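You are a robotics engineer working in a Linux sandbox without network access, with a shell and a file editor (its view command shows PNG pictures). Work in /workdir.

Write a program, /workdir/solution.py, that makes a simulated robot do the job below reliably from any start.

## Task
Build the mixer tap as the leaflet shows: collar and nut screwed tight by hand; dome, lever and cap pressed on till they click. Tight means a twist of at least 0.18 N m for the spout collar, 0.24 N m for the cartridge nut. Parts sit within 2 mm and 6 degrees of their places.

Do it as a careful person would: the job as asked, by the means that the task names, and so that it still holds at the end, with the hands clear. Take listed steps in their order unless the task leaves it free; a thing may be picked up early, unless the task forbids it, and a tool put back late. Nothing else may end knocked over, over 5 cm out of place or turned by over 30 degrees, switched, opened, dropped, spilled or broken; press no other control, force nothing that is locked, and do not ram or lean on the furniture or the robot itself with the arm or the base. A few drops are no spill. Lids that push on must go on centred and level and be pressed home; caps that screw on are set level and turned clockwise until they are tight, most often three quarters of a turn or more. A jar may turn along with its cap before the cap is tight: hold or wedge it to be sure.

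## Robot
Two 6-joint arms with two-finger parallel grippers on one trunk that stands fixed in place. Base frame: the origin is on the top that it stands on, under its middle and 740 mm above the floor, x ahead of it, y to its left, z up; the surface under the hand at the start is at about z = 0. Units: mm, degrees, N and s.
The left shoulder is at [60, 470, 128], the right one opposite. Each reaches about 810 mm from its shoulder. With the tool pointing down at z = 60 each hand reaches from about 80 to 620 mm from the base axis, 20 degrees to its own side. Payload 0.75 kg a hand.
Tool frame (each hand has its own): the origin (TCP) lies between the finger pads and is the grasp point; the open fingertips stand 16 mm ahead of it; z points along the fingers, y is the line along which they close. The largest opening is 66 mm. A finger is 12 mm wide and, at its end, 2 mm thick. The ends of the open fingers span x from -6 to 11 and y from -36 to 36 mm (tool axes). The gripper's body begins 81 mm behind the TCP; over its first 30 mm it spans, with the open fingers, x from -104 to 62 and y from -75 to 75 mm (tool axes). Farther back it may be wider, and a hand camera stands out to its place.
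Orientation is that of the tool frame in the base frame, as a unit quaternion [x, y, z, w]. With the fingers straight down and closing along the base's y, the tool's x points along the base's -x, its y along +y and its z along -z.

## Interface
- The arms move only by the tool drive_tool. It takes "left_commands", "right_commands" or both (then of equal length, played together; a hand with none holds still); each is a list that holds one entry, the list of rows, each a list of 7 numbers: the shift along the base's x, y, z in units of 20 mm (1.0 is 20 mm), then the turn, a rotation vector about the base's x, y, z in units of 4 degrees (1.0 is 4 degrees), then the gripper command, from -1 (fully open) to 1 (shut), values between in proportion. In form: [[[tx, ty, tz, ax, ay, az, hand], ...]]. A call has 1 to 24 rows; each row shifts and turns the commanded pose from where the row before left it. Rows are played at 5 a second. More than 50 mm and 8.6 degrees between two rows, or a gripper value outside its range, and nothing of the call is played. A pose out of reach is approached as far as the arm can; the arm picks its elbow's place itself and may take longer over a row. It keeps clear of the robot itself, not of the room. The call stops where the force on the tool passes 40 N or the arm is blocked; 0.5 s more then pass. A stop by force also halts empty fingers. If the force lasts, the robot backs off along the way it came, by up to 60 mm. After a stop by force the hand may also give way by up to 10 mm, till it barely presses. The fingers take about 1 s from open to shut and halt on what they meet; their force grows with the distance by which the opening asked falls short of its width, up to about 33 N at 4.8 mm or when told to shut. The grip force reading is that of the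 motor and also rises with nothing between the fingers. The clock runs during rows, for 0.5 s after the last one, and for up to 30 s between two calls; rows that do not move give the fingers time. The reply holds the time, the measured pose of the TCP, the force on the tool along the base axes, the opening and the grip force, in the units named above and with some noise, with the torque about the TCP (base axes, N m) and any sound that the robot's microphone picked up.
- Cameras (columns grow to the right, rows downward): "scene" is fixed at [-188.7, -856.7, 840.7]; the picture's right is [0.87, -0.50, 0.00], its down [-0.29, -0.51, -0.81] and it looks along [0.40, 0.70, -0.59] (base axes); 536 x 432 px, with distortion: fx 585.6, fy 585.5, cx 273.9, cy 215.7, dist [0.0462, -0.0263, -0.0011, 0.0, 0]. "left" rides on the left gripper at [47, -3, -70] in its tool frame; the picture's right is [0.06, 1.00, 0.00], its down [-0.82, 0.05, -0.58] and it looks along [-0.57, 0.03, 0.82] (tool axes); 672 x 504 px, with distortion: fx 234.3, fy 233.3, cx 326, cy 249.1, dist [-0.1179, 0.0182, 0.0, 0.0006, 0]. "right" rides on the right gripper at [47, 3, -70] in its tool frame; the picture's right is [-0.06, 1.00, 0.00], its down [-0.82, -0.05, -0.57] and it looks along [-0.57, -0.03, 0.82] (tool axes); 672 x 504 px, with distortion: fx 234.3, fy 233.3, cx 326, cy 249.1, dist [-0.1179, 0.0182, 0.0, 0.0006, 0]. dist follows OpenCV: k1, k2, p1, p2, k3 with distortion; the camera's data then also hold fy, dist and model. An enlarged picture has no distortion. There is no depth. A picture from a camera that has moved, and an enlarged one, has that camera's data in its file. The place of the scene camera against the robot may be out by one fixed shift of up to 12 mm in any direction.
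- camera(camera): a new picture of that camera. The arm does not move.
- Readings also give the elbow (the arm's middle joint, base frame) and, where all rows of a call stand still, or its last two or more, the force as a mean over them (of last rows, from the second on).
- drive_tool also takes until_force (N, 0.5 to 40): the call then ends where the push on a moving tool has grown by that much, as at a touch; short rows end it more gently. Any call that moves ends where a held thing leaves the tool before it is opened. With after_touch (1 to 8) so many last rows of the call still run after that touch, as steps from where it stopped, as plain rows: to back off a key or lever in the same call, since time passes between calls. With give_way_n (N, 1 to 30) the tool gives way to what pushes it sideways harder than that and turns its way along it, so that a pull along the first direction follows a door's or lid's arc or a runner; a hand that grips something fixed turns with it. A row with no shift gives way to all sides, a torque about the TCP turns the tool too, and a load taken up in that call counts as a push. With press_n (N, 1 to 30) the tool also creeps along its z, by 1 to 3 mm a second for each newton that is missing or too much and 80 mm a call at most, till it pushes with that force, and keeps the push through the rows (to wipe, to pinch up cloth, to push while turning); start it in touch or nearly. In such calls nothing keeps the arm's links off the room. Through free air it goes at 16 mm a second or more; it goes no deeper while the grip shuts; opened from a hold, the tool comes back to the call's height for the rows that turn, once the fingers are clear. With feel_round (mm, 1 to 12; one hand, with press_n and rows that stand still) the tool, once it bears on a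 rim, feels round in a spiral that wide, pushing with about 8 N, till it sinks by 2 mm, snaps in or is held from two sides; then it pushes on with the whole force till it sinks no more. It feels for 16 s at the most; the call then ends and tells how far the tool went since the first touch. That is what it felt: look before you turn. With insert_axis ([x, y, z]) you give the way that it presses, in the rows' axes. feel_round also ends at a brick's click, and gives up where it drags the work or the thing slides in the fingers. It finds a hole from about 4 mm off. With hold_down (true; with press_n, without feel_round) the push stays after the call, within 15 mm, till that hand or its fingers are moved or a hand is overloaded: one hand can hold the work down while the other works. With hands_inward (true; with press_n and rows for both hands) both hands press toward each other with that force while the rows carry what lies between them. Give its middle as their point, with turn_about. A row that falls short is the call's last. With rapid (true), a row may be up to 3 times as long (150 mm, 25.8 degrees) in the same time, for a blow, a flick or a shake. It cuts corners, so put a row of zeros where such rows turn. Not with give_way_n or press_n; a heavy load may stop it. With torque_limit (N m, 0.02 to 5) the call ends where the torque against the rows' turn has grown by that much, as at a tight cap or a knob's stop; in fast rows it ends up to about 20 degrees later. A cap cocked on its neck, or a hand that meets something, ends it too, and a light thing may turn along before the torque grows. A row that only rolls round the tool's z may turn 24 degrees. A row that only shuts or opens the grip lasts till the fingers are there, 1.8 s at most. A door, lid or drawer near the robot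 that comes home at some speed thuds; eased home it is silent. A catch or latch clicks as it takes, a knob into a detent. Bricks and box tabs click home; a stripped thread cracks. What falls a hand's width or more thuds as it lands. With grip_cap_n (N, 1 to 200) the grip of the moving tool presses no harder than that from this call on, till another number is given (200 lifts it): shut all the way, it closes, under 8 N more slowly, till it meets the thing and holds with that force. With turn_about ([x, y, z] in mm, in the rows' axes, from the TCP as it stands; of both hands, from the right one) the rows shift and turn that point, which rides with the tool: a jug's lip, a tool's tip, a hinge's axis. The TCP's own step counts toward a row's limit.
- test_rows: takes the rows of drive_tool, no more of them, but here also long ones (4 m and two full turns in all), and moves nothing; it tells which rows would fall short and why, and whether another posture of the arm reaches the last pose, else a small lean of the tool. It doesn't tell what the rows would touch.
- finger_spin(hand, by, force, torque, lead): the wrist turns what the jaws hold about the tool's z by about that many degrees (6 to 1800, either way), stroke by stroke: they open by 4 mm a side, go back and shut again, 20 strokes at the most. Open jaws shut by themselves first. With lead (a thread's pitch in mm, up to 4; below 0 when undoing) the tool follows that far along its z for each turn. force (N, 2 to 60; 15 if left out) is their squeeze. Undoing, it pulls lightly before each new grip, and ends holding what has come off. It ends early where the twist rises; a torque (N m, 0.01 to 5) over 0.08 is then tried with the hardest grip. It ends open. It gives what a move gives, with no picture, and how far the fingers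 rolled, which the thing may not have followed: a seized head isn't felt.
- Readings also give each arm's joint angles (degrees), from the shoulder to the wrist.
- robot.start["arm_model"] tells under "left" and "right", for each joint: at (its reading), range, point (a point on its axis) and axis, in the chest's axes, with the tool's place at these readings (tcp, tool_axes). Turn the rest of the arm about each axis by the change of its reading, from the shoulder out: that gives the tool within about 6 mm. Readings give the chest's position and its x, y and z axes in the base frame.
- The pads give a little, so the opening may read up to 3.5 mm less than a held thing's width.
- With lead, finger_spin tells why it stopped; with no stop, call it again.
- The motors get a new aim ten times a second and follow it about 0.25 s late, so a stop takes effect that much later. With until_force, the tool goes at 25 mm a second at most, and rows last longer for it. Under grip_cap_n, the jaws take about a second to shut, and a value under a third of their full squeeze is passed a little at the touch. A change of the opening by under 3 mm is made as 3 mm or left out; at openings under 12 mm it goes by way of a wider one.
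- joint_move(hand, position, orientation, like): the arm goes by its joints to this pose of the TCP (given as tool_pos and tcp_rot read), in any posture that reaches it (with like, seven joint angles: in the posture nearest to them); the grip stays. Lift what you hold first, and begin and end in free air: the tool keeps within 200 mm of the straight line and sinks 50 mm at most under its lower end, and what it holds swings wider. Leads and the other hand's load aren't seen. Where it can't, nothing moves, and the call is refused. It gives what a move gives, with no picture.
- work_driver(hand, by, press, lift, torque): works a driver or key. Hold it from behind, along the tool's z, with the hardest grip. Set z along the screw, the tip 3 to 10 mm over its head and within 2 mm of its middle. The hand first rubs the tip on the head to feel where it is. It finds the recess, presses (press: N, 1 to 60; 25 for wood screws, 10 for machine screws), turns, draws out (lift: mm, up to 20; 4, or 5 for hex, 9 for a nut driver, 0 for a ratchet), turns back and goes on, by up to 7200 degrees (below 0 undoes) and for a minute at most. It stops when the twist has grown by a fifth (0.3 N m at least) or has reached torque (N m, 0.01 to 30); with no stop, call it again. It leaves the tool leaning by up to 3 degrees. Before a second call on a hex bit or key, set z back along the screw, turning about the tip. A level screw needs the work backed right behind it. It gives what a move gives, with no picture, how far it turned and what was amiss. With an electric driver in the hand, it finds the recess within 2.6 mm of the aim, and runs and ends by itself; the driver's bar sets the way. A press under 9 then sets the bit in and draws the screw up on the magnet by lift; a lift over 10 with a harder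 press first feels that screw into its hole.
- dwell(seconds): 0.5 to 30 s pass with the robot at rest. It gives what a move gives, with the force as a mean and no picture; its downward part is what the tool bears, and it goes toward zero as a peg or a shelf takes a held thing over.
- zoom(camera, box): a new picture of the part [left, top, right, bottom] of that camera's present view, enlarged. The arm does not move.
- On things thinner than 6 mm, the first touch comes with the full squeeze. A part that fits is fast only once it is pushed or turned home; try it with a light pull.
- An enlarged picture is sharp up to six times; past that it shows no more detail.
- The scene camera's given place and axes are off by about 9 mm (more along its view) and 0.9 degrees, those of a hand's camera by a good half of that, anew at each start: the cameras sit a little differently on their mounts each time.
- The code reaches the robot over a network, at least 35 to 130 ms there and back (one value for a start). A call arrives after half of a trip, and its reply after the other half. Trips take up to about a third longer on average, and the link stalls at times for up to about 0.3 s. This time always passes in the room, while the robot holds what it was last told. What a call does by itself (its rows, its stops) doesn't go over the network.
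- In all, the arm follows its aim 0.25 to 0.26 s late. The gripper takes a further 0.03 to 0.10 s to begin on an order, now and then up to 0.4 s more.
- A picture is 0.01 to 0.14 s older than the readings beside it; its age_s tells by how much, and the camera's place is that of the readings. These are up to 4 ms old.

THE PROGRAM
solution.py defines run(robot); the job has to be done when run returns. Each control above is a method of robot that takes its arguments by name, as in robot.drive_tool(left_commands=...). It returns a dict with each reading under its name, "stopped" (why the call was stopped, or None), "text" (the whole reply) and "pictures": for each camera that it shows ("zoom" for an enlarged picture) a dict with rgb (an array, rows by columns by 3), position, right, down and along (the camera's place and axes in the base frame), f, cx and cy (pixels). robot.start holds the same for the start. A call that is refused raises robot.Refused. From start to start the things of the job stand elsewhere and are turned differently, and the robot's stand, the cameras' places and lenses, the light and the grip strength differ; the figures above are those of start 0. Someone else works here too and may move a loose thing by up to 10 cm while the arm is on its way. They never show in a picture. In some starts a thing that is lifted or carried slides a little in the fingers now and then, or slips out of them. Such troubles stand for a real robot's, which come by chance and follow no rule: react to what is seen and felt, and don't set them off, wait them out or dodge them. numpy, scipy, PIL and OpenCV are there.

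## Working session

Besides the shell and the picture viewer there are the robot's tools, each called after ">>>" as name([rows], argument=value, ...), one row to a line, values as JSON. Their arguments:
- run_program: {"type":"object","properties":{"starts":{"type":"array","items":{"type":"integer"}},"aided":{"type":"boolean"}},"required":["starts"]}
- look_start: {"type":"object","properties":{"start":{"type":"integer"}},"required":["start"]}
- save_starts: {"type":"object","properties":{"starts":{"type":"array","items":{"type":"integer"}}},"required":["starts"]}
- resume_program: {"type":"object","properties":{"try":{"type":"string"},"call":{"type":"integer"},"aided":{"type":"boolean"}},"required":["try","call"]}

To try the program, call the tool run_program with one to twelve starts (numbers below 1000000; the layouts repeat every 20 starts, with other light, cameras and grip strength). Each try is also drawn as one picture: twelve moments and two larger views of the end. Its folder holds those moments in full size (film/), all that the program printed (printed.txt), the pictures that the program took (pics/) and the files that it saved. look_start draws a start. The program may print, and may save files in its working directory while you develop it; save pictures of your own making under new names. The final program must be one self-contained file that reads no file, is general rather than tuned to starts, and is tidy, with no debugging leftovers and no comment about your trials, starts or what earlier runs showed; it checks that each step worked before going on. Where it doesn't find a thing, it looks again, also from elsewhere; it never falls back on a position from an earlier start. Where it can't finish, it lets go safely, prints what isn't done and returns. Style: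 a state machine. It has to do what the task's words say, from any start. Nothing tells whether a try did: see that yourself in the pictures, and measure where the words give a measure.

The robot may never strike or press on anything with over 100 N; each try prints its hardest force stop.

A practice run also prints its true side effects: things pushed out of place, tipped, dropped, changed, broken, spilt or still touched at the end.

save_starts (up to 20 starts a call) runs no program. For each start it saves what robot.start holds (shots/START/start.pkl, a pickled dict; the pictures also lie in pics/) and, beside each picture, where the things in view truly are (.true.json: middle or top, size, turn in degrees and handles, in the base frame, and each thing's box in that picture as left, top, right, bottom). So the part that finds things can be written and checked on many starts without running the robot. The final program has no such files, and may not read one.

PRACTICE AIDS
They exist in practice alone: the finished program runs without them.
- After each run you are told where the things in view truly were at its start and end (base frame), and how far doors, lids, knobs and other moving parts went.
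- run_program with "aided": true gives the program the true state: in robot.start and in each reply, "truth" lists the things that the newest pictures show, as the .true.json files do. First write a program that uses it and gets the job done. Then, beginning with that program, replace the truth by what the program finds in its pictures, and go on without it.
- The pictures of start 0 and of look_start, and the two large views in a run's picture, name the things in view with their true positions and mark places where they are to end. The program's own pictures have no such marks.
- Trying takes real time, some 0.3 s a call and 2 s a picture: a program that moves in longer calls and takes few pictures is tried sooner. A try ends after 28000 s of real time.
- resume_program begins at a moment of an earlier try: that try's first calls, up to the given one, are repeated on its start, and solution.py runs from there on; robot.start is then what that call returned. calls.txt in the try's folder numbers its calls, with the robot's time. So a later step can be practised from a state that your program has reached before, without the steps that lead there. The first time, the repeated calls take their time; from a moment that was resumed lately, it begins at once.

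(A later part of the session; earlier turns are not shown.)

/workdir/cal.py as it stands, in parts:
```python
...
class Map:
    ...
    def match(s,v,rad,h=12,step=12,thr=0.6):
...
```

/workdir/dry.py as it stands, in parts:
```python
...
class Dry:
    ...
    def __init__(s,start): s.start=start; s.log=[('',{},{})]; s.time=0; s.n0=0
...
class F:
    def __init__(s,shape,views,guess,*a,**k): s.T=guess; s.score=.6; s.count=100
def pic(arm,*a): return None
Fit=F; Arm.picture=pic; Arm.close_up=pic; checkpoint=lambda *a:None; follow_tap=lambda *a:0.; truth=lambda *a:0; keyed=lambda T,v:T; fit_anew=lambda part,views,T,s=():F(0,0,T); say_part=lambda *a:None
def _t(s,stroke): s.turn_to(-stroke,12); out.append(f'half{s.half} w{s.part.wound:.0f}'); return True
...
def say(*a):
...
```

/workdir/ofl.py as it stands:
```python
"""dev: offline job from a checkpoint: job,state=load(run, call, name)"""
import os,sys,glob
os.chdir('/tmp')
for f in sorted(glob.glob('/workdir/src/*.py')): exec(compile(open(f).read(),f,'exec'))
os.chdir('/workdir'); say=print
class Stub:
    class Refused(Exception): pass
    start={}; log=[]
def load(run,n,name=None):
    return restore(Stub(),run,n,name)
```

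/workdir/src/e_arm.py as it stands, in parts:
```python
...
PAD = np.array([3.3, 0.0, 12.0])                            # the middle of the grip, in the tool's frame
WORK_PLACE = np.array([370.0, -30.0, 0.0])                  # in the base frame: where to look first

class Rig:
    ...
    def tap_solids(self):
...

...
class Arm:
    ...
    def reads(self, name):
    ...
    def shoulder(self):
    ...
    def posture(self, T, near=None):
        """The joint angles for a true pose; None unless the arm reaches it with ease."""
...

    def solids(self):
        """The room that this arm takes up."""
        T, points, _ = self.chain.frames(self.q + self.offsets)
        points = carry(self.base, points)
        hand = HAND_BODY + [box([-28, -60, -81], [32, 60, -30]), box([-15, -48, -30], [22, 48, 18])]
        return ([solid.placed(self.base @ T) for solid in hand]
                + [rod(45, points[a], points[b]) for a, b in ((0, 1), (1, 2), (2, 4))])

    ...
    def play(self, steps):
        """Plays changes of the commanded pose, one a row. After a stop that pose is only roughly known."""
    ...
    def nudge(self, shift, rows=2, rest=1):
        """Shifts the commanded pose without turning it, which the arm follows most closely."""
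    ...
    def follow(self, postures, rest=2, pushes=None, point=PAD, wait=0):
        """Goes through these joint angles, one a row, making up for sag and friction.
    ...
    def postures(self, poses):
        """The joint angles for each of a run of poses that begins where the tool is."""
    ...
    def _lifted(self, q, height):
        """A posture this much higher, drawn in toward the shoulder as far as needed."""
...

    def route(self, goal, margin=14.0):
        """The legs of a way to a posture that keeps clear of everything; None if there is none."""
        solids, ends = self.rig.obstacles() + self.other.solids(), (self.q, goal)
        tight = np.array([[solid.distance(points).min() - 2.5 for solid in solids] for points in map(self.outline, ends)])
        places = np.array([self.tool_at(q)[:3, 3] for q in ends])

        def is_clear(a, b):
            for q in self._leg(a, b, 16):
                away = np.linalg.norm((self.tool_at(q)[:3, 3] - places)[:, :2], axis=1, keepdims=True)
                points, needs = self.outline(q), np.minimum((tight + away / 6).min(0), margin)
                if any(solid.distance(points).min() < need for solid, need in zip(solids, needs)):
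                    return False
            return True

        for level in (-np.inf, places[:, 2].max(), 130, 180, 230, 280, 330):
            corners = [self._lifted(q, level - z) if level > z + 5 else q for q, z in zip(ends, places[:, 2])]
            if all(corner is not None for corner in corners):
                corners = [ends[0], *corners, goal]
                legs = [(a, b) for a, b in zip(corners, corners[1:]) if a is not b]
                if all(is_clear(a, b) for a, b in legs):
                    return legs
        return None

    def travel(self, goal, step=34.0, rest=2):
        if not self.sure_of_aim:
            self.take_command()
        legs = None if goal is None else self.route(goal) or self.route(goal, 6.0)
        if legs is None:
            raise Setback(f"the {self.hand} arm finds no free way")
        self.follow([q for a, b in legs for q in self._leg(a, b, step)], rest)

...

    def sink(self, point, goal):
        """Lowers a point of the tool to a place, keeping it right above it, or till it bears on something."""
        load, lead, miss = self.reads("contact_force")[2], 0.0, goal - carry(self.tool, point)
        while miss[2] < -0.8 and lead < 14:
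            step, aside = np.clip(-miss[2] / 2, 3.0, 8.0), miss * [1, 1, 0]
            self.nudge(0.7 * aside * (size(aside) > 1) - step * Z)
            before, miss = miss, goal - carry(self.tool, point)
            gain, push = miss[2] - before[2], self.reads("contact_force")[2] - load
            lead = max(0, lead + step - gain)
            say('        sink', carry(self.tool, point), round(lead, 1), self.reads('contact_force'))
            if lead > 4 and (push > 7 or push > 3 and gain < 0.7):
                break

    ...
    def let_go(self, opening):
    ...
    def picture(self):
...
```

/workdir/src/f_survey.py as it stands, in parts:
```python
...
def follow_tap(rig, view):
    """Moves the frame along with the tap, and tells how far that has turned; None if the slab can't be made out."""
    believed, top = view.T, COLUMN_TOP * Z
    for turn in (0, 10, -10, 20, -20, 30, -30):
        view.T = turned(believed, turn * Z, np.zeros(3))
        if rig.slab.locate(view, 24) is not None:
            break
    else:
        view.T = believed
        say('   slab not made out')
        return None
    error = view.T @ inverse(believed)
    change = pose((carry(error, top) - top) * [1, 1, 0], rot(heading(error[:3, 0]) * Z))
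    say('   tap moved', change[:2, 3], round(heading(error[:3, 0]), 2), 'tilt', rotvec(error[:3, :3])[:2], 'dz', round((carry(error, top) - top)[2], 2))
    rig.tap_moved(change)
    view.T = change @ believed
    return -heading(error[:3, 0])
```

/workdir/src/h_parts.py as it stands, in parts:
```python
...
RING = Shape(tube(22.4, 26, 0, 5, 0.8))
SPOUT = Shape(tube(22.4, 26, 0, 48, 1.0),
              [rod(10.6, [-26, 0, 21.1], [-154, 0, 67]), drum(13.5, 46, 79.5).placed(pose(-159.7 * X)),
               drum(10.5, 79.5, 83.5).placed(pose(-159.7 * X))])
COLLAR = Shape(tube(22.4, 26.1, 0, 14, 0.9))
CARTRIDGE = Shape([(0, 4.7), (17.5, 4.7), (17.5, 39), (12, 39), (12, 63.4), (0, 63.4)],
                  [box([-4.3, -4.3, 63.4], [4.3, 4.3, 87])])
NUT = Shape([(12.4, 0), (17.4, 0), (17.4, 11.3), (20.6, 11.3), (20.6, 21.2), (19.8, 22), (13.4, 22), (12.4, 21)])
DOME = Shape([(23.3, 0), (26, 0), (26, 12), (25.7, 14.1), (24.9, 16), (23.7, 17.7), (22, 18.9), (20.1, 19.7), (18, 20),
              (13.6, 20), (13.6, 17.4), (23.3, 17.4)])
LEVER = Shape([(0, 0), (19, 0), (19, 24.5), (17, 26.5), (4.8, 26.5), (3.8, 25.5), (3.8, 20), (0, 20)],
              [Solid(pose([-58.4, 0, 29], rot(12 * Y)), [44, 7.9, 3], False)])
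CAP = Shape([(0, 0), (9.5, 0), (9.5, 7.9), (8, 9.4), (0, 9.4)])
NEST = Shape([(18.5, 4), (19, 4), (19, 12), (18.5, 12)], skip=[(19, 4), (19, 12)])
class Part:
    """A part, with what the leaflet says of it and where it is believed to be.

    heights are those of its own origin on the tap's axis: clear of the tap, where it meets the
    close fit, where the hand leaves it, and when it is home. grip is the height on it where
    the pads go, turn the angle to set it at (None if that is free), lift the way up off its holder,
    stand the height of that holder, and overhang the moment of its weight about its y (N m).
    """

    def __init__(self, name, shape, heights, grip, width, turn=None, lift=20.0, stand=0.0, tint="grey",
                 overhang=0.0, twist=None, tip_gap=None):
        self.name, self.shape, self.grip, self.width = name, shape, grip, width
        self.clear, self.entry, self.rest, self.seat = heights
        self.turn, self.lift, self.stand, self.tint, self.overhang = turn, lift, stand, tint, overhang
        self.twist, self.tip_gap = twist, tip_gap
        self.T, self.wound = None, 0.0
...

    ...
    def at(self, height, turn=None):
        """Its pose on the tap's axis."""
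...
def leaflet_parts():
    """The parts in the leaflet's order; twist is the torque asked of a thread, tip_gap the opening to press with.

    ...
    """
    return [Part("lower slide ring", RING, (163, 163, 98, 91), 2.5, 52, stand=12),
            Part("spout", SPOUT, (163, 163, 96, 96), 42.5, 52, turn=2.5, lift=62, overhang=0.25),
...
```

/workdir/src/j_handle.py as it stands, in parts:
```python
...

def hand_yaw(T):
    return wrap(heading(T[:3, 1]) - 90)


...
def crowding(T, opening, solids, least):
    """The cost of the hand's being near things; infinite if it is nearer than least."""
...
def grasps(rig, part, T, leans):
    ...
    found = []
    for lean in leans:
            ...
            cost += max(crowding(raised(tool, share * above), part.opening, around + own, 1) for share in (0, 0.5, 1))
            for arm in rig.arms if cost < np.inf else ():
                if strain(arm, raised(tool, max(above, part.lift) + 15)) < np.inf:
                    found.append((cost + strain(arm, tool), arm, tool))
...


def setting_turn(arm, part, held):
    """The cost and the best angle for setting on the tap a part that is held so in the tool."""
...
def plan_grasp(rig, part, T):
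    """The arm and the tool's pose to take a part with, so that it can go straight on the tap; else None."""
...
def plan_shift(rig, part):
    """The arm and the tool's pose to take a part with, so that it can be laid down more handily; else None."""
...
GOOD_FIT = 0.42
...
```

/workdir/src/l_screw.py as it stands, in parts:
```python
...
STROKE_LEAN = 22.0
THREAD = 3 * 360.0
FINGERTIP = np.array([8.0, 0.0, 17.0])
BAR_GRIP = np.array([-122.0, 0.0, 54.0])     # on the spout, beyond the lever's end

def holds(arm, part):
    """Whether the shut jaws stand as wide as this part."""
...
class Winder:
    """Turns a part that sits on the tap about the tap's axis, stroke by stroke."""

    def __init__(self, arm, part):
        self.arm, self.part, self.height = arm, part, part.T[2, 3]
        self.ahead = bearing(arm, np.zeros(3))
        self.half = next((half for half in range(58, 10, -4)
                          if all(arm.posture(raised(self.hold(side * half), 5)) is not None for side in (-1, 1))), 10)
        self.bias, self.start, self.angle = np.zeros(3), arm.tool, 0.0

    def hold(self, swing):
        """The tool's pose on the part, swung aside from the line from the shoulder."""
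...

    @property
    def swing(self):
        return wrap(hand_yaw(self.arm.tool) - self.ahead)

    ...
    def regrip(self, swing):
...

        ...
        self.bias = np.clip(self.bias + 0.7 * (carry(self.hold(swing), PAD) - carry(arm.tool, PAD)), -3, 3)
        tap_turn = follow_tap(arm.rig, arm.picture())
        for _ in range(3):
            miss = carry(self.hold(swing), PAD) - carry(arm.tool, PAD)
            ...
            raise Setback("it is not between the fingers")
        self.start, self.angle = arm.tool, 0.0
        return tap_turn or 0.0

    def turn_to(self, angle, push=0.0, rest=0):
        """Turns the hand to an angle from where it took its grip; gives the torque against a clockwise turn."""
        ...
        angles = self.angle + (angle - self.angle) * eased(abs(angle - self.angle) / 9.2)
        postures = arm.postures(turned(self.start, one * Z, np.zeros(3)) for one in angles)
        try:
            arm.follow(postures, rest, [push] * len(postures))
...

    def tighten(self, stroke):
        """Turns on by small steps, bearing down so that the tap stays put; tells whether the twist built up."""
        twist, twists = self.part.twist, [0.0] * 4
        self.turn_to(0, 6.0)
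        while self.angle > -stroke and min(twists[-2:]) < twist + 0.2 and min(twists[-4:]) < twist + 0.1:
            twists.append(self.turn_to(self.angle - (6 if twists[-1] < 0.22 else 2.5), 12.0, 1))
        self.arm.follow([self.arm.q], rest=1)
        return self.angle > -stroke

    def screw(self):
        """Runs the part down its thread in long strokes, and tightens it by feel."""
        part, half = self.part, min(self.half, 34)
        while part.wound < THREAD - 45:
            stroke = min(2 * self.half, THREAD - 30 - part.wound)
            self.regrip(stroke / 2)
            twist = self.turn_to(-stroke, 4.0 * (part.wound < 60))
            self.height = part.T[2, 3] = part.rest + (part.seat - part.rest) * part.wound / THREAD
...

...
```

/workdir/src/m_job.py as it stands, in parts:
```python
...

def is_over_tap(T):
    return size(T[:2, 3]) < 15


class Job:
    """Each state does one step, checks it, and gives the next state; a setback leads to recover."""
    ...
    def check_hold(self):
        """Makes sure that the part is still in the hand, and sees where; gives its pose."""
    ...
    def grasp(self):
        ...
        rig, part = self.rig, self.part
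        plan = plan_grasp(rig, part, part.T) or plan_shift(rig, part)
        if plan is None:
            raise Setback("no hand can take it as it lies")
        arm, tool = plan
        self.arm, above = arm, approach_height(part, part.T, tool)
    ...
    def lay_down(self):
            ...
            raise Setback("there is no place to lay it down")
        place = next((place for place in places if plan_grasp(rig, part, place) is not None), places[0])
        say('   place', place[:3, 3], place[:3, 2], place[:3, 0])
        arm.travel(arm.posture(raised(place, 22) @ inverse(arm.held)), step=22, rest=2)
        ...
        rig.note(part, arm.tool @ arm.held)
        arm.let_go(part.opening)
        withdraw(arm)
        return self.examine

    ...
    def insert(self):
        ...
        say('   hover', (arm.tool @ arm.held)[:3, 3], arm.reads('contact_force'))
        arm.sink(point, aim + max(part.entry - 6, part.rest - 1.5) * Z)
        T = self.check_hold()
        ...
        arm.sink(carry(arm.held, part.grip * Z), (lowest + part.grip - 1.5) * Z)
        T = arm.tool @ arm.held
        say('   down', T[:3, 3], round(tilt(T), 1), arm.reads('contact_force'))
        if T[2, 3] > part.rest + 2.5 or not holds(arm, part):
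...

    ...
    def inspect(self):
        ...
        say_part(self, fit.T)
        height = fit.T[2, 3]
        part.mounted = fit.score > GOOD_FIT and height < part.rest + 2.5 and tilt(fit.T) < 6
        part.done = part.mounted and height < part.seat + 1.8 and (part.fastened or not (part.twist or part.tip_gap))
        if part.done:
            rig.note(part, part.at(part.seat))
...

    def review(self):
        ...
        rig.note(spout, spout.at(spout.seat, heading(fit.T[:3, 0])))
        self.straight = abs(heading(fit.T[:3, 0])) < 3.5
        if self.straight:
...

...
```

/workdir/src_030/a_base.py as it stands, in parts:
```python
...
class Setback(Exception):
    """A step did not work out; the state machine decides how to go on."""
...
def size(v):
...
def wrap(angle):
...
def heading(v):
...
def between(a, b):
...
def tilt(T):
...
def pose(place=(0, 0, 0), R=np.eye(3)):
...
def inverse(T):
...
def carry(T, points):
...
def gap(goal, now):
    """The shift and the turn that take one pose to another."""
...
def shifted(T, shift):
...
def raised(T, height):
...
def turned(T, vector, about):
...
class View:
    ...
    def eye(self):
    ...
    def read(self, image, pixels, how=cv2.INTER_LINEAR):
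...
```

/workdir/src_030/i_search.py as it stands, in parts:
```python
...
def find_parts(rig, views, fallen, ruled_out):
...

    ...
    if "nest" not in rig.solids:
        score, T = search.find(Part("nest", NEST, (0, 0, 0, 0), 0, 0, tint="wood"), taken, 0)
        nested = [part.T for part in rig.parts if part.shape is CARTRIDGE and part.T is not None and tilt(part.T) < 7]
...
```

```bash
cd /workdir && awk '/STATE inspect lower/{f=1} f{print} /STATE insert lower/{if(f)exit}' runs/031_start113/log.txt | grep -v " miss" | tr -s ' ' | cut -c1-150; grep -h "on tap" runs/031_start*/log.txt | python -c "
import sys,re,collections,numpy as np
d=collections.defaultdict(list)
for l in sys.stdin:
    m=re.match(r'\s*on tap (.*) ([\d.]+) (\d+) \[(.*)\]',l); d[m[1]].append([float(m[2])]+[float(x) for x in m[4].split()])
for k,v in d.items():
    v=np.array(v); print(k,'score',np.sort(v[:,0]).round(2).tolist(),'dz',np.sort(v[:,3]).round(1).tolist(),'tilt',np.hypot(v[:,4],v[:,5]).max().round(1),'xy',np.hypot(v[:,1],v[:,2]).max().round(1))
"; for s in 100 102 107 108 110 111 112 113 119; do python - $s <<'E'
import re,sys
txt=open(f'/workdir/runs/031_start{sys.argv[1]}/log.txt').read(); out=[]
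for blk in re.split(r'(?=STATE )',txt):
    if blk.startswith('STATE press'):
        r=re.findall(r'thumb (\d+) \[(.*?)\] F \[(.*?)\]',blk)
        out.append(blk.split()[2]+(f" {r[-1][0]}N F{r[-1][2].split()[2]} at {' '.join(r[-1][1].split())}" if r else ' -'))
    if blk.startswith('STATE key'): out.append('key '+str(len(re.findall('turned',blk))))
print(sys.argv[1],' | '.join(out))
E
done
```

```text
STATE inspect lower slide ring left call 117 t 269.5 real 1258
 tap moved [ 0.25 -0.45] -0.03 tilt [-0.01 -0.01] dz -0.01
 on tap lower slide ring 0.55 154 [-0.38 1.15 2.15 -2.43 -0.76 0.01]
 part [-0.38 1.15 93.15] tilt 2.5 yaw 0.0 truth d [ 0.4 -1.3 -2.6] tilt 0 yaw -73.0 open 65.9
SETBACK lower slide ring inspect it does not sit on the tap as it should
STATE recover lower slide ring left call 120 t 273.8 real 1279
STATE examine lower slide ring left call 122 t 277.9 real 1288
 examined 0.58 153 [-0.15 -1.34 -0.55 2.96 -1.21 0.08]
 as collar 0.5
 part [-0.53 -0.19 92.6 ] tilt 2.0 yaw 0.0 truth d [ 0.6 0.2 -2.1] tilt 0 yaw -73.0 open 65.9
STATE grasp lower slide ring right call 125 t 287.4 real 1319
 plan right yaw 60 lean 21 pad [-0. -0. 2.5]
 refit lower slide ring 0.6 145 [ 0.51 -0.1 -1.08 0.56 1.55 0.03]
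 at part [-0.79 0.33 0.28 -0.34 0. 0.37] [0.9 0.8 1.6]
 refit lower slide ring 0.58 239 [-0.14 0.06 -1.11 1.42 -0.8 -0.01]
 part [ -0.57 -0.17 173.41] tilt 2.4 yaw -0.1 truth d [ 1.6 0.3 -0.9] tilt 2 yaw -74.0 open 50.8
STATE bring lower slide ring right call 136 t 316.4 real 1448
 setting 0.1 -3
 tap moved [2.09 0.7 ] -1.45 tilt [0.02 0.03] dz -0.24
 refit lower slide ring 0.59 242 [ 0.01 -0.06 0.19 0.22 -0.04 -0. ]
 part [ 2.27 0.38 177.9 ] tilt 0.2 yaw -4.6 truth d [-0.3 -0.4 -0.4] tilt 0 yaw -77.0 open 50.8
STATE insert lower slide ring right call 139 t 319.0 real 1465
lower slide ring score [0.55, 0.56, 0.56, 0.57, 0.57, 0.57, 0.57, 0.58, 0.58, 0.58, 0.58, 0.59, 0.6] dz [-0.1, 0.2, 0.2, 0.3, 0.5, 0.8, 0.8, 0.8, 0.9, 1.0, 1.1, 1.3, 2.2] tilt 2.5 xy 1.2
spout score [0.51, 0.51, 0.52, 0.52, 0.53, 0.53, 0.53, 0.53, 0.53, 0.54, 0.56] dz [0.1, 0.1, 0.1, 0.2, 0.2, 0.2, 0.4, 0.4, 0.6, 0.7, 1.1] tilt 2.2 xy 1.6
upper slide ring score [0.55, 0.55, 0.55, 0.55, 0.56, 0.56, 0.57, 0.57, 0.58, 0.58, 0.59] dz [-0.0, 0.3, 0.3, 0.3, 0.3, 0.3, 0.4, 0.4, 0.9, 0.9, 1.3] tilt 2.9 xy 1.3
collar score [0.54, 0.55, 0.56, 0.57, 0.59, 0.59, 0.59, 0.6, 0.6, 0.61, 0.62] dz [-0.4, -0.4, -0.4, -0.3, -0.3, -0.3, -0.2, -0.2, -0.2, -0.2, 0.3] tilt 0.4 xy 0.4
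cartridge score [0.52, 0.55, 0.59, 0.59, 0.61, 0.62, 0.62, 0.62, 0.62, 0.63, 0.64, 0.65] dz [-0.0, 0.0, 0.3, 0.3, 0.3, 0.4, 0.5, 0.5, 0.8, 0.9, 2.9, 3.6] tilt 2.4 xy 1.6
nut score [0.58, 0.59, 0.6, 0.6, 0.6, 0.61, 0.62, 0.62, 0.62, 0.63] dz [0.2, 0.2, 0.2, 0.3, 0.4, 0.4, 0.5, 0.6, 0.7, 0.8] tilt 1.5 xy 1.2
dome score [0.53, 0.54, 0.55, 0.56, 0.58, 0.58, 0.6, 0.61, 0.61] dz [-1.5, -1.4, -1.4, -1.3, -1.2, -1.1, -1.0, -0.9, -0.6] tilt 3.8 xy 0.9
lever score [0.5, 0.52, 0.52, 0.53, 0.55, 0.56, 0.57, 0.57, 0.58] dz [-0.7, -0.7, -0.6, -0.6, -0.5, -0.4, -0.4, -0.4, 0.1] tilt 0.9 xy 1.2
cap score [0.56, 0.58, 0.59, 0.59, 0.6, 0.62, 0.62, 0.63, 0.65] dz [-0.8, -0.5, -0.5, -0.4, -0.2, -0.1, -0.1, -0.1, 0.2] tilt 0.5 xy 0.9
100 dome 16N F19.3 at -0.85 -0.86 182.52 | lever 27N F30. at -0.66 -1.25 209.29 | cap 16N F22. at -1.42 -0.82 219.08
102 key 3 | dome 10N F16.3 at 0.41 -0.55 182.84 | lever 22N F28.9 at -0.07 -0.16 209.48 | cap 22N F31.3 at 0.29 -0.17 218.75
107 dome 22N F28.6 at 1.19 1.02 183.88 | lever 22N F24.3 at -0.37 -0.6 210.55 | cap 22N F23.9 at 0.06 0.02 220.25
108 dome 22N F23.8 at -0.18 1.23 183.12 | lever 16N F19.9 at -0.07 1.1 209.84 | cap 16N F23. at -0.15 -0.33 219.31
110 dome 22N F24.6 at -0.7 -1.01 182.79 | lever 22N F22.8 at 0.29 -0.23 209.26 | cap 16N F16.9 at -0.34 -1.11 218.78
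111 dome 16N F20.2 at 0.25 -0.61 182.24 | lever 16N F21.4 at -0.03 1.08 208.96 | cap 16N F20.5 at 0.35 -0.72 218.38
112 dome 16N F17.3 at -0.69 0.64 182.85 | lever 22N F30. at 0.81 -0.26 209.25 | cap 27N F37.2 at -0.35 -0.01 218.66
113 dome 22N F25.1 at -0.51 0.68 183.08 | lever 27N F30.2 at 0.55 0.91 209.49 | cap 27N F27.8 at 0.39 0.86 219.01
119 key 9 | dome 22N F23.4 at -1.39 -0.52 182.43 | lever 22N F20.8 at -1.76 -0.02 209.52 | cap 16N F18.3 at -0.47 -0.49 218.7
```

```bash
cd /workdir && cp -r src src_031 && python - <<'E'
def sub(path, old, new, count=1):
    s=open(path).read()
    assert s.count(old)>=1, (path, old)
    open(path,'w').write(s.replace(old,new,count))
A='src/e_arm.py'
s=open(A).read()
a=s.index("    def sink(self"); b=s.index("    def hold(self")
s=s[:a]+'''    def wiggle(self, point):
        """Twists to and fro about a point of the tool that bears on something; tells whether it slid down."""
        height = carry(self.tool, point)[2]
        for angle in (3, 5):
            poses = [turned(self.aim, share * angle * Z, carry(self.aim, point)) for share in (0, 0.6, 1, 0, -1, -0.6, 0, 0)]
            self.play([gap(after, before) for before, after in zip(poses, poses[1:])])
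            say('        wiggle', carry(self.tool, point), self.reads('contact_force'))
            if carry(self.tool, point)[2] < height - 1:
                return True
        return False

    def sink(self, point, goal, force=3.0, within=np.inf):
        """Lowers a point of the tool to a place, keeping it right above it, or till it bears with about that force.

        Where it sticks more than within above the place, it is eased on with a twist.
        """
        load, lead = self.reads("contact_force")[2], 0.0
        while lead < 30:
            miss = goal - carry(self.tool, point)
            if miss[2] > -0.8:
                break
            step, aside = np.clip(-miss[2] / 2, 3.0, 8.0), miss * [1, 1, 0]
            self.nudge(0.7 * aside * (size(aside) > 1) - step * Z)
            left, push = carry(self.tool, point)[2] - goal[2], self.reads("contact_force")[2] - load
            gain = -miss[2] - left
            lead = max(0, lead + step - gain)
            say('        sink', carry(self.tool, point), round(lead, 1), self.reads('contact_force'))
            if lead > 4 and push > (force if gain < 0.7 else 2 * force + 1) and (left < within or not self.wiggle(point)):
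                break

'''+s[b:]
open(A,'w').write(s)
sub(A,'''    def route(self, goal, margin=14.0):
        """The legs of a way to a posture that keeps clear of everything; None if there is none."""''',
'''    def route(self, goal, margin=14.0, swings=(0, 0)):
        """The legs of a way to a posture that keeps clear of everything; None if there is none.

        The way rises from its start and sinks to its end, swung aside there by swings about the shoulder.
        """''')
sub(A,"""            corners = [self._lifted(q, level - z) if level > z + 5 else q for q, z in zip(ends, places[:, 2])]
""","""            corners = [self._lifted(q + swing * np.eye(6)[0], level - z) if level > z + 5 else q
                       for q, z, swing in zip(ends, places[:, 2], swings)]
""")
sub(A,"""        legs = None if goal is None else self.route(goal) or self.route(goal, 6.0)
""","""        legs = None if goal is None else next(filter(None, (self.route(goal, *how) for how in DETOURS)), None)
""")
sub(A,"WORK_PLACE = ","""DETOURS = [(14, (0, 0)), (6, (0, 0)), (6, (5, 0)), (6, (-5, 0)), (6, (0, 5)), (6, (0, -5)), (1.5, (0, 0))]
WORK_PLACE = """)

F='src/f_survey.py'
sub(F,'''"""Moves the frame along with the tap, and tells how far that has turned; None if the slab can't be made out."""''','''"""Moves the frame along with the tap, if this picture shows enough of the slab; gives the frame's change."""''')
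sub(F,"""        say('   slab not made out')
        return None""","""        say('   slab not made out')
        return pose()""")
sub(F,"    return -heading(error[:3, 0])","    return change")

L='src/l_screw.py'
sub(L,"        self.bias, self.start, self.angle = np.zeros(3), arm.tool, 0.0\n","        self.start, self.angle = arm.tool, 0.0\n        self.bias, self.drift = np.zeros(3), np.zeros(3)\n")
sub(L,'''    """Turns a part that sits on the tap about the tap's axis, stroke by stroke."""''','''    """Turns a part that sits on the tap about the tap's axis, stroke by stroke.

    It learns as it goes by how much the open hand misses the part (bias), and how to bend
    a stroke so that it does not drag the tap along (drift).
    """''')
sub(L,"""        tap_turn = follow_tap(arm.rig, arm.picture())
""","""        change = follow_tap(arm.rig, arm.picture())
        if abs(self.angle) > 1.5 * self.half:
            self.drift = np.clip(self.drift + 0.8 * change[:3, 3], -4, 4)
""")
sub(L,"        return tap_turn or 0.0\n","        return -heading(change[:3, 0])\n")
sub(L,"""        postures = arm.postures(turned(self.start, one * Z, np.zeros(3)) for one in angles)
""","""        postures = arm.postures(shifted(turned(self.start, one * Z, np.zeros(3)), -self.drift * one / (2 * self.half))
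                                for one in angles)
""")
s=open(L).read()
a=s.index("    def tighten(self"); b=s.index("    def screw(self")
s=s[:a]+'''    def tighten(self, stroke):
        """Turns on by small steps, bearing down so that the tap stays put; tells whether the part is tight.

        It is tight where the twist rises steeply at the thread's end, or stays well over what is asked.
        """
        twists = [0.0] * 10
        self.turn_to(0, 7.0)
        while self.angle > -stroke:
            twists.append(self.turn_to(self.angle - (6 if twists[-1] < 0.22 else 2.3), 15.0, 1))
            tight = twists[-1] > FIRM_TWIST and twists[-2] > 0.3 or np.sort(twists[-10:])[1] > self.part.twist + 0.1
            if tight:
                break
        self.arm.follow([self.arm.q], rest=1)
        return tight

'''+s[b:]
s=s.replace("THREAD = 3 * 360.0\n","THREAD = 3 * 360.0\nFIRM_TWIST = 0.47       # N m as read, of which about 0.08 is the wrist's own friction\n")
open(L,'w').write(s)

P='src/h_parts.py'
sub(P,'''def __init__(self, name, shape, heights, grip, width, turn=None, lift=20.0, stand=0.0, tint="grey",''','''def __init__(self, name, shape, heights, holds, turn=None, lift=20.0, stand=0.0, tint="grey",''')
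sub(P,"        self.name, self.shape, self.grip, self.width = name, shape, grip, width\n","        self.name, self.shape, self.holds = name, shape, holds\n        self.grip, self.width, self.opening = holds[0]\n")
s=open(P).read()
a=s.index("    @property\n    def opening"); b=s.index("    def solids(self")
s=s[:a]+s[b:]
a=s.index("    heights are those"); b=s.index('    """\n\n    def __init__(self, name')
s=s[:a]+'''    heights are those of its own origin on the tap's axis: clear of the tap, where it meets the
    close fit, where the hand leaves it, and when it is home. Each of its holds, the best first, is
    the height on it where the pads go (grip), its width there and the opening to pass round it.
    turn is the angle to set it at (None if that is free), lift the way up off its holder, stand the
    height of that holder, and overhang the moment of its weight about its y (N m).
'''+s[b:]
a=s.index('    return [Part("lower')
s=s[:a]+'''    ring_holds = [(2.5, 52, 66), (2.5, 52, 59)]
    return [Part("lower slide ring", RING, (163, 163, 98, 91), ring_holds, stand=12),
            Part("spout", SPOUT, (163, 163, 96, 96), [(42.5, 52, 61)], turn=6, lift=62, overhang=0.25),
            Part("upper slide ring", RING, (163, 163, 151, 144), ring_holds, stand=12),
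            Part("collar", COLLAR, (163, 163, 153, 149), [(9.5, 52, 66), (9.5, 52, 59)], twist=0.18),
            Part("cartridge", CARTRIDGE, (163, 159, 118, 114), [(60, 24, 40), (22, 35, 49), (58, 24, 32)],
                 turn=-90, stand=5, tint="blue"),
            Part("nut", NUT, (200.5, 177, 157, 153.3), [(19, 41, 57), (19, 41, 48)], tint="brass", twist=0.24),
            Part("dome", DOME, (200.5, 175, 164.5, 162.5), [(9.5, 52, 66), (9.5, 52, 59)], tip_gap=29),
            Part("lever", LEVER, (200.5, 200.5, 185, 183.2), [(14, 38, 54), (14, 38, 45)], turn=0, lift=35, tip_gap=12),
            Part("cap", CAP, (214.5, 214.5, 211.7, 210), [(6.5, 19, 35), (6.5, 19, 26)], stand=12, tip_gap=4)]
'''
open(P,'w').write(s)
sub('src/i_search.py','Part("nest", NEST, (0, 0, 0, 0), 0, 0, tint="wood")','Part("nest", NEST, (0, 0, 0, 0), [(0, 0, 0)], tint="wood")')

J='src/j_handle.py'
sub(J,"""            for arm in rig.arms if cost < np.inf else ():
""","""            if cost < np.inf and not is_over_tap(T):
                cost += min(6, max(crowding(raised(tool, up), 0, rig.tap_solids(), 8) for up in (70, 130)))
            for arm in rig.arms if cost < np.inf else ():
""")
sub(J,"def hand_yaw(T):","def is_over_tap(T):\n    return size(T[:2, 3]) < 15\n\n\ndef hand_yaw(T):")
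M='src/m_job.py'
sub(M,"def is_over_tap(T):\n    return size(T[:2, 3]) < 15\n\n\n","")
sub(M,"""        plan = plan_grasp(rig, part, part.T) or plan_shift(rig, part)
        if plan is None:
            raise Setback("no hand can take it as it lies")
""","""        for part.grip, part.width, part.opening in part.holds:
            plan = plan_grasp(rig, part, part.T) or plan_shift(rig, part)
            if plan is not None:
                break
        else:
            raise Setback("no hand can take it as it lies")
""")
sub(M,"""        place = next((place for place in places if plan_grasp(rig, part, place) is not None), places[0])
""","""        as_new = next(one for one in leaflet_parts() if one.name == part.name)
        place = next((place for place in places if plan_grasp(rig, as_new, place) is not None), places[0])
""")
s=open(M).read()
a=s.index("        arm.sink(point, aim + max(part.entry"); b=s.index("        T = arm.tool @ arm.held\n        say('   down'")
s=s[:a]+'''        depth, entered = max(part.entry - 6, part.rest - 1.5), max(part.entry - 3.5, part.rest + 1.5)
        arm.sink(point, aim + depth * Z, 3, entered - depth)
        T = self.check_hold()
        if T[2, 3] > entered or tilt(T) > 8:
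            raise Setback("it has caught at the rim")
        depth = part.seat if part.shape is CARTRIDGE and abs(wrap(turn - part.turn)) < 1 else part.rest
        arm.sink(carry(arm.held, part.grip * Z), (depth + part.grip - 1.5) * Z, 5, 4)
'''+s[b:]
open(M,'w').write(s)
sub(M,"""        arm.let_go(part.opening)
        return self.fasten if""","""        part.grip, part.width, part.opening = part.holds[0]
        arm.let_go(part.opening)
        return self.fasten if""")
sub(M,"""        height = fit.T[2, 3]
        part.mounted = fit.score > GOOD_FIT and height < part.rest + 2.5 and tilt(fit.T) < 6
        part.done = part.mounted and height < part.seat + 1.8 and (part.fastened or not (part.twist or part.tip_gap))
""","""        height, play = fit.T[2, 3], 3.5 if part.shape in (RING, SPOUT) else 1.8
        part.mounted = fit.score > GOOD_FIT and height < part.rest + 3.5 and tilt(fit.T) < 7
        part.done = part.mounted and height < part.seat + play and (part.fastened or not (part.twist or part.tip_gap))
""")
sub(M,"self.straight = abs(heading(fit.T[:3, 0])) < 3.5","self.straight = abs(heading(fit.T[:3, 0])) < 3")
sub('dry.py',"follow_tap=lambda *a:0.","follow_tap=lambda *a:pose()")
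E
cat > t36.py <<'E'
exec(open('ofl.py').read())
job,st=load('031_start104',511,'bring'); arm,part,rig=job.arm,job.part,job.rig
cost,turn=setting_turn(arm,part,arm.held); goal=arm.posture(part.at(part.clear+14,turn)@inverse(arm.held))
print([arm.route(goal,*how) is not None for how in DETOURS])
job,st=load('031_start104',498,'grasp'); part,rig=job.part,job.rig; t=time.time(); a,T=plan_grasp(rig,part,part.T); print(a.hand,hand_yaw(T),between(T[:3,2],-Z),time.time()-t)
job,st=load('031_start117',644,'grasp'); part,rig=job.part,job.rig
for part.grip,part.width,part.opening in part.holds:
    t=time.time(); p=plan_grasp(rig,part,part.T) or plan_shift(rig,part); print(p and (p[0].hand,hand_yaw(p[1]),between(p[1][:3,2],-Z)),time.time()-t)
E
export OMP_NUM_THREADS=1; python t36.py
```

```text
[False, False, False, True, False, False, True]
left -26.877514160505484 29.543466093913363 3.3343353271484375
None 5.208009958267212
('right', -5.169947907162651, 23.856272451066975) 5.524552822113037
None 5.166746616363525
```

```bash
cd /workdir && ls && wc -l src/*.py && cat build.sh && cat exp/full.py
```

```text
__pycache__
build.sh
cal.py
cal2.py
cal3.py
cal4.py
cal_005_start1.pkl
cal_006_start0.pkl
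cal_006_start3.pkl
cal_008_start1.pkl
cal_008_start5.pkl
data.py
drag.py
dry.py
dv.py
dyn.py
dyn2.py
dyn3.py
dyn4.py
dyn5.py
dyn6.py
exp
geo.py
kin.py
lagdump.py
lagsets.pkl
lib0.py
lib1.py
map0.pkl
meas.py
mont.py
mounts.pkl
off.py
ofl.py
pics
runs
shots
slab1.pkl
solution.py
src
src_030
src_031
src_old1
src_old2
start0
t1.py
t10.py
t11.py
t12.py
t13.py
t14.py
t15.py
t16.py
t17.py
t18.py
t19.py
t2.py
t20.py
t21.py
t22.py
t23.py
t24.py
t25.py
t26.py
t27.py
t28.py
t29.py
t3.py
t30.py
t31.py
t32.py
t33.py
t34.py
t34b.py
t35.py
t36.py
t37.py
t4.py
t5.py
t6.py
t7.py
t8.py
t9.py
v
   211 src/a_base.py
   174 src/b_slab.py
    63 src/c_chain.py
   105 src/d_room.py
   375 src/e_arm.py
   100 src/f_survey.py
   180 src/g_shape.py
    75 src/h_parts.py
   229 src/i_search.py
   203 src/j_handle.py
   190 src/l_screw.py
   336 src/m_job.py
    72 src/z_dev.py
  2313 total
#!/bin/sh
# build.sh [experiment.py]: with an argument builds a development version
cd /workdir
if [ -n "$1" ]; then cat src/[a-y]_*.py src/z_dev.py "$@" > solution.py; else cat src/[a-y]_*.py > solution.py; fi
python -m py_compile solution.py
MOST_STEPS = 42
```

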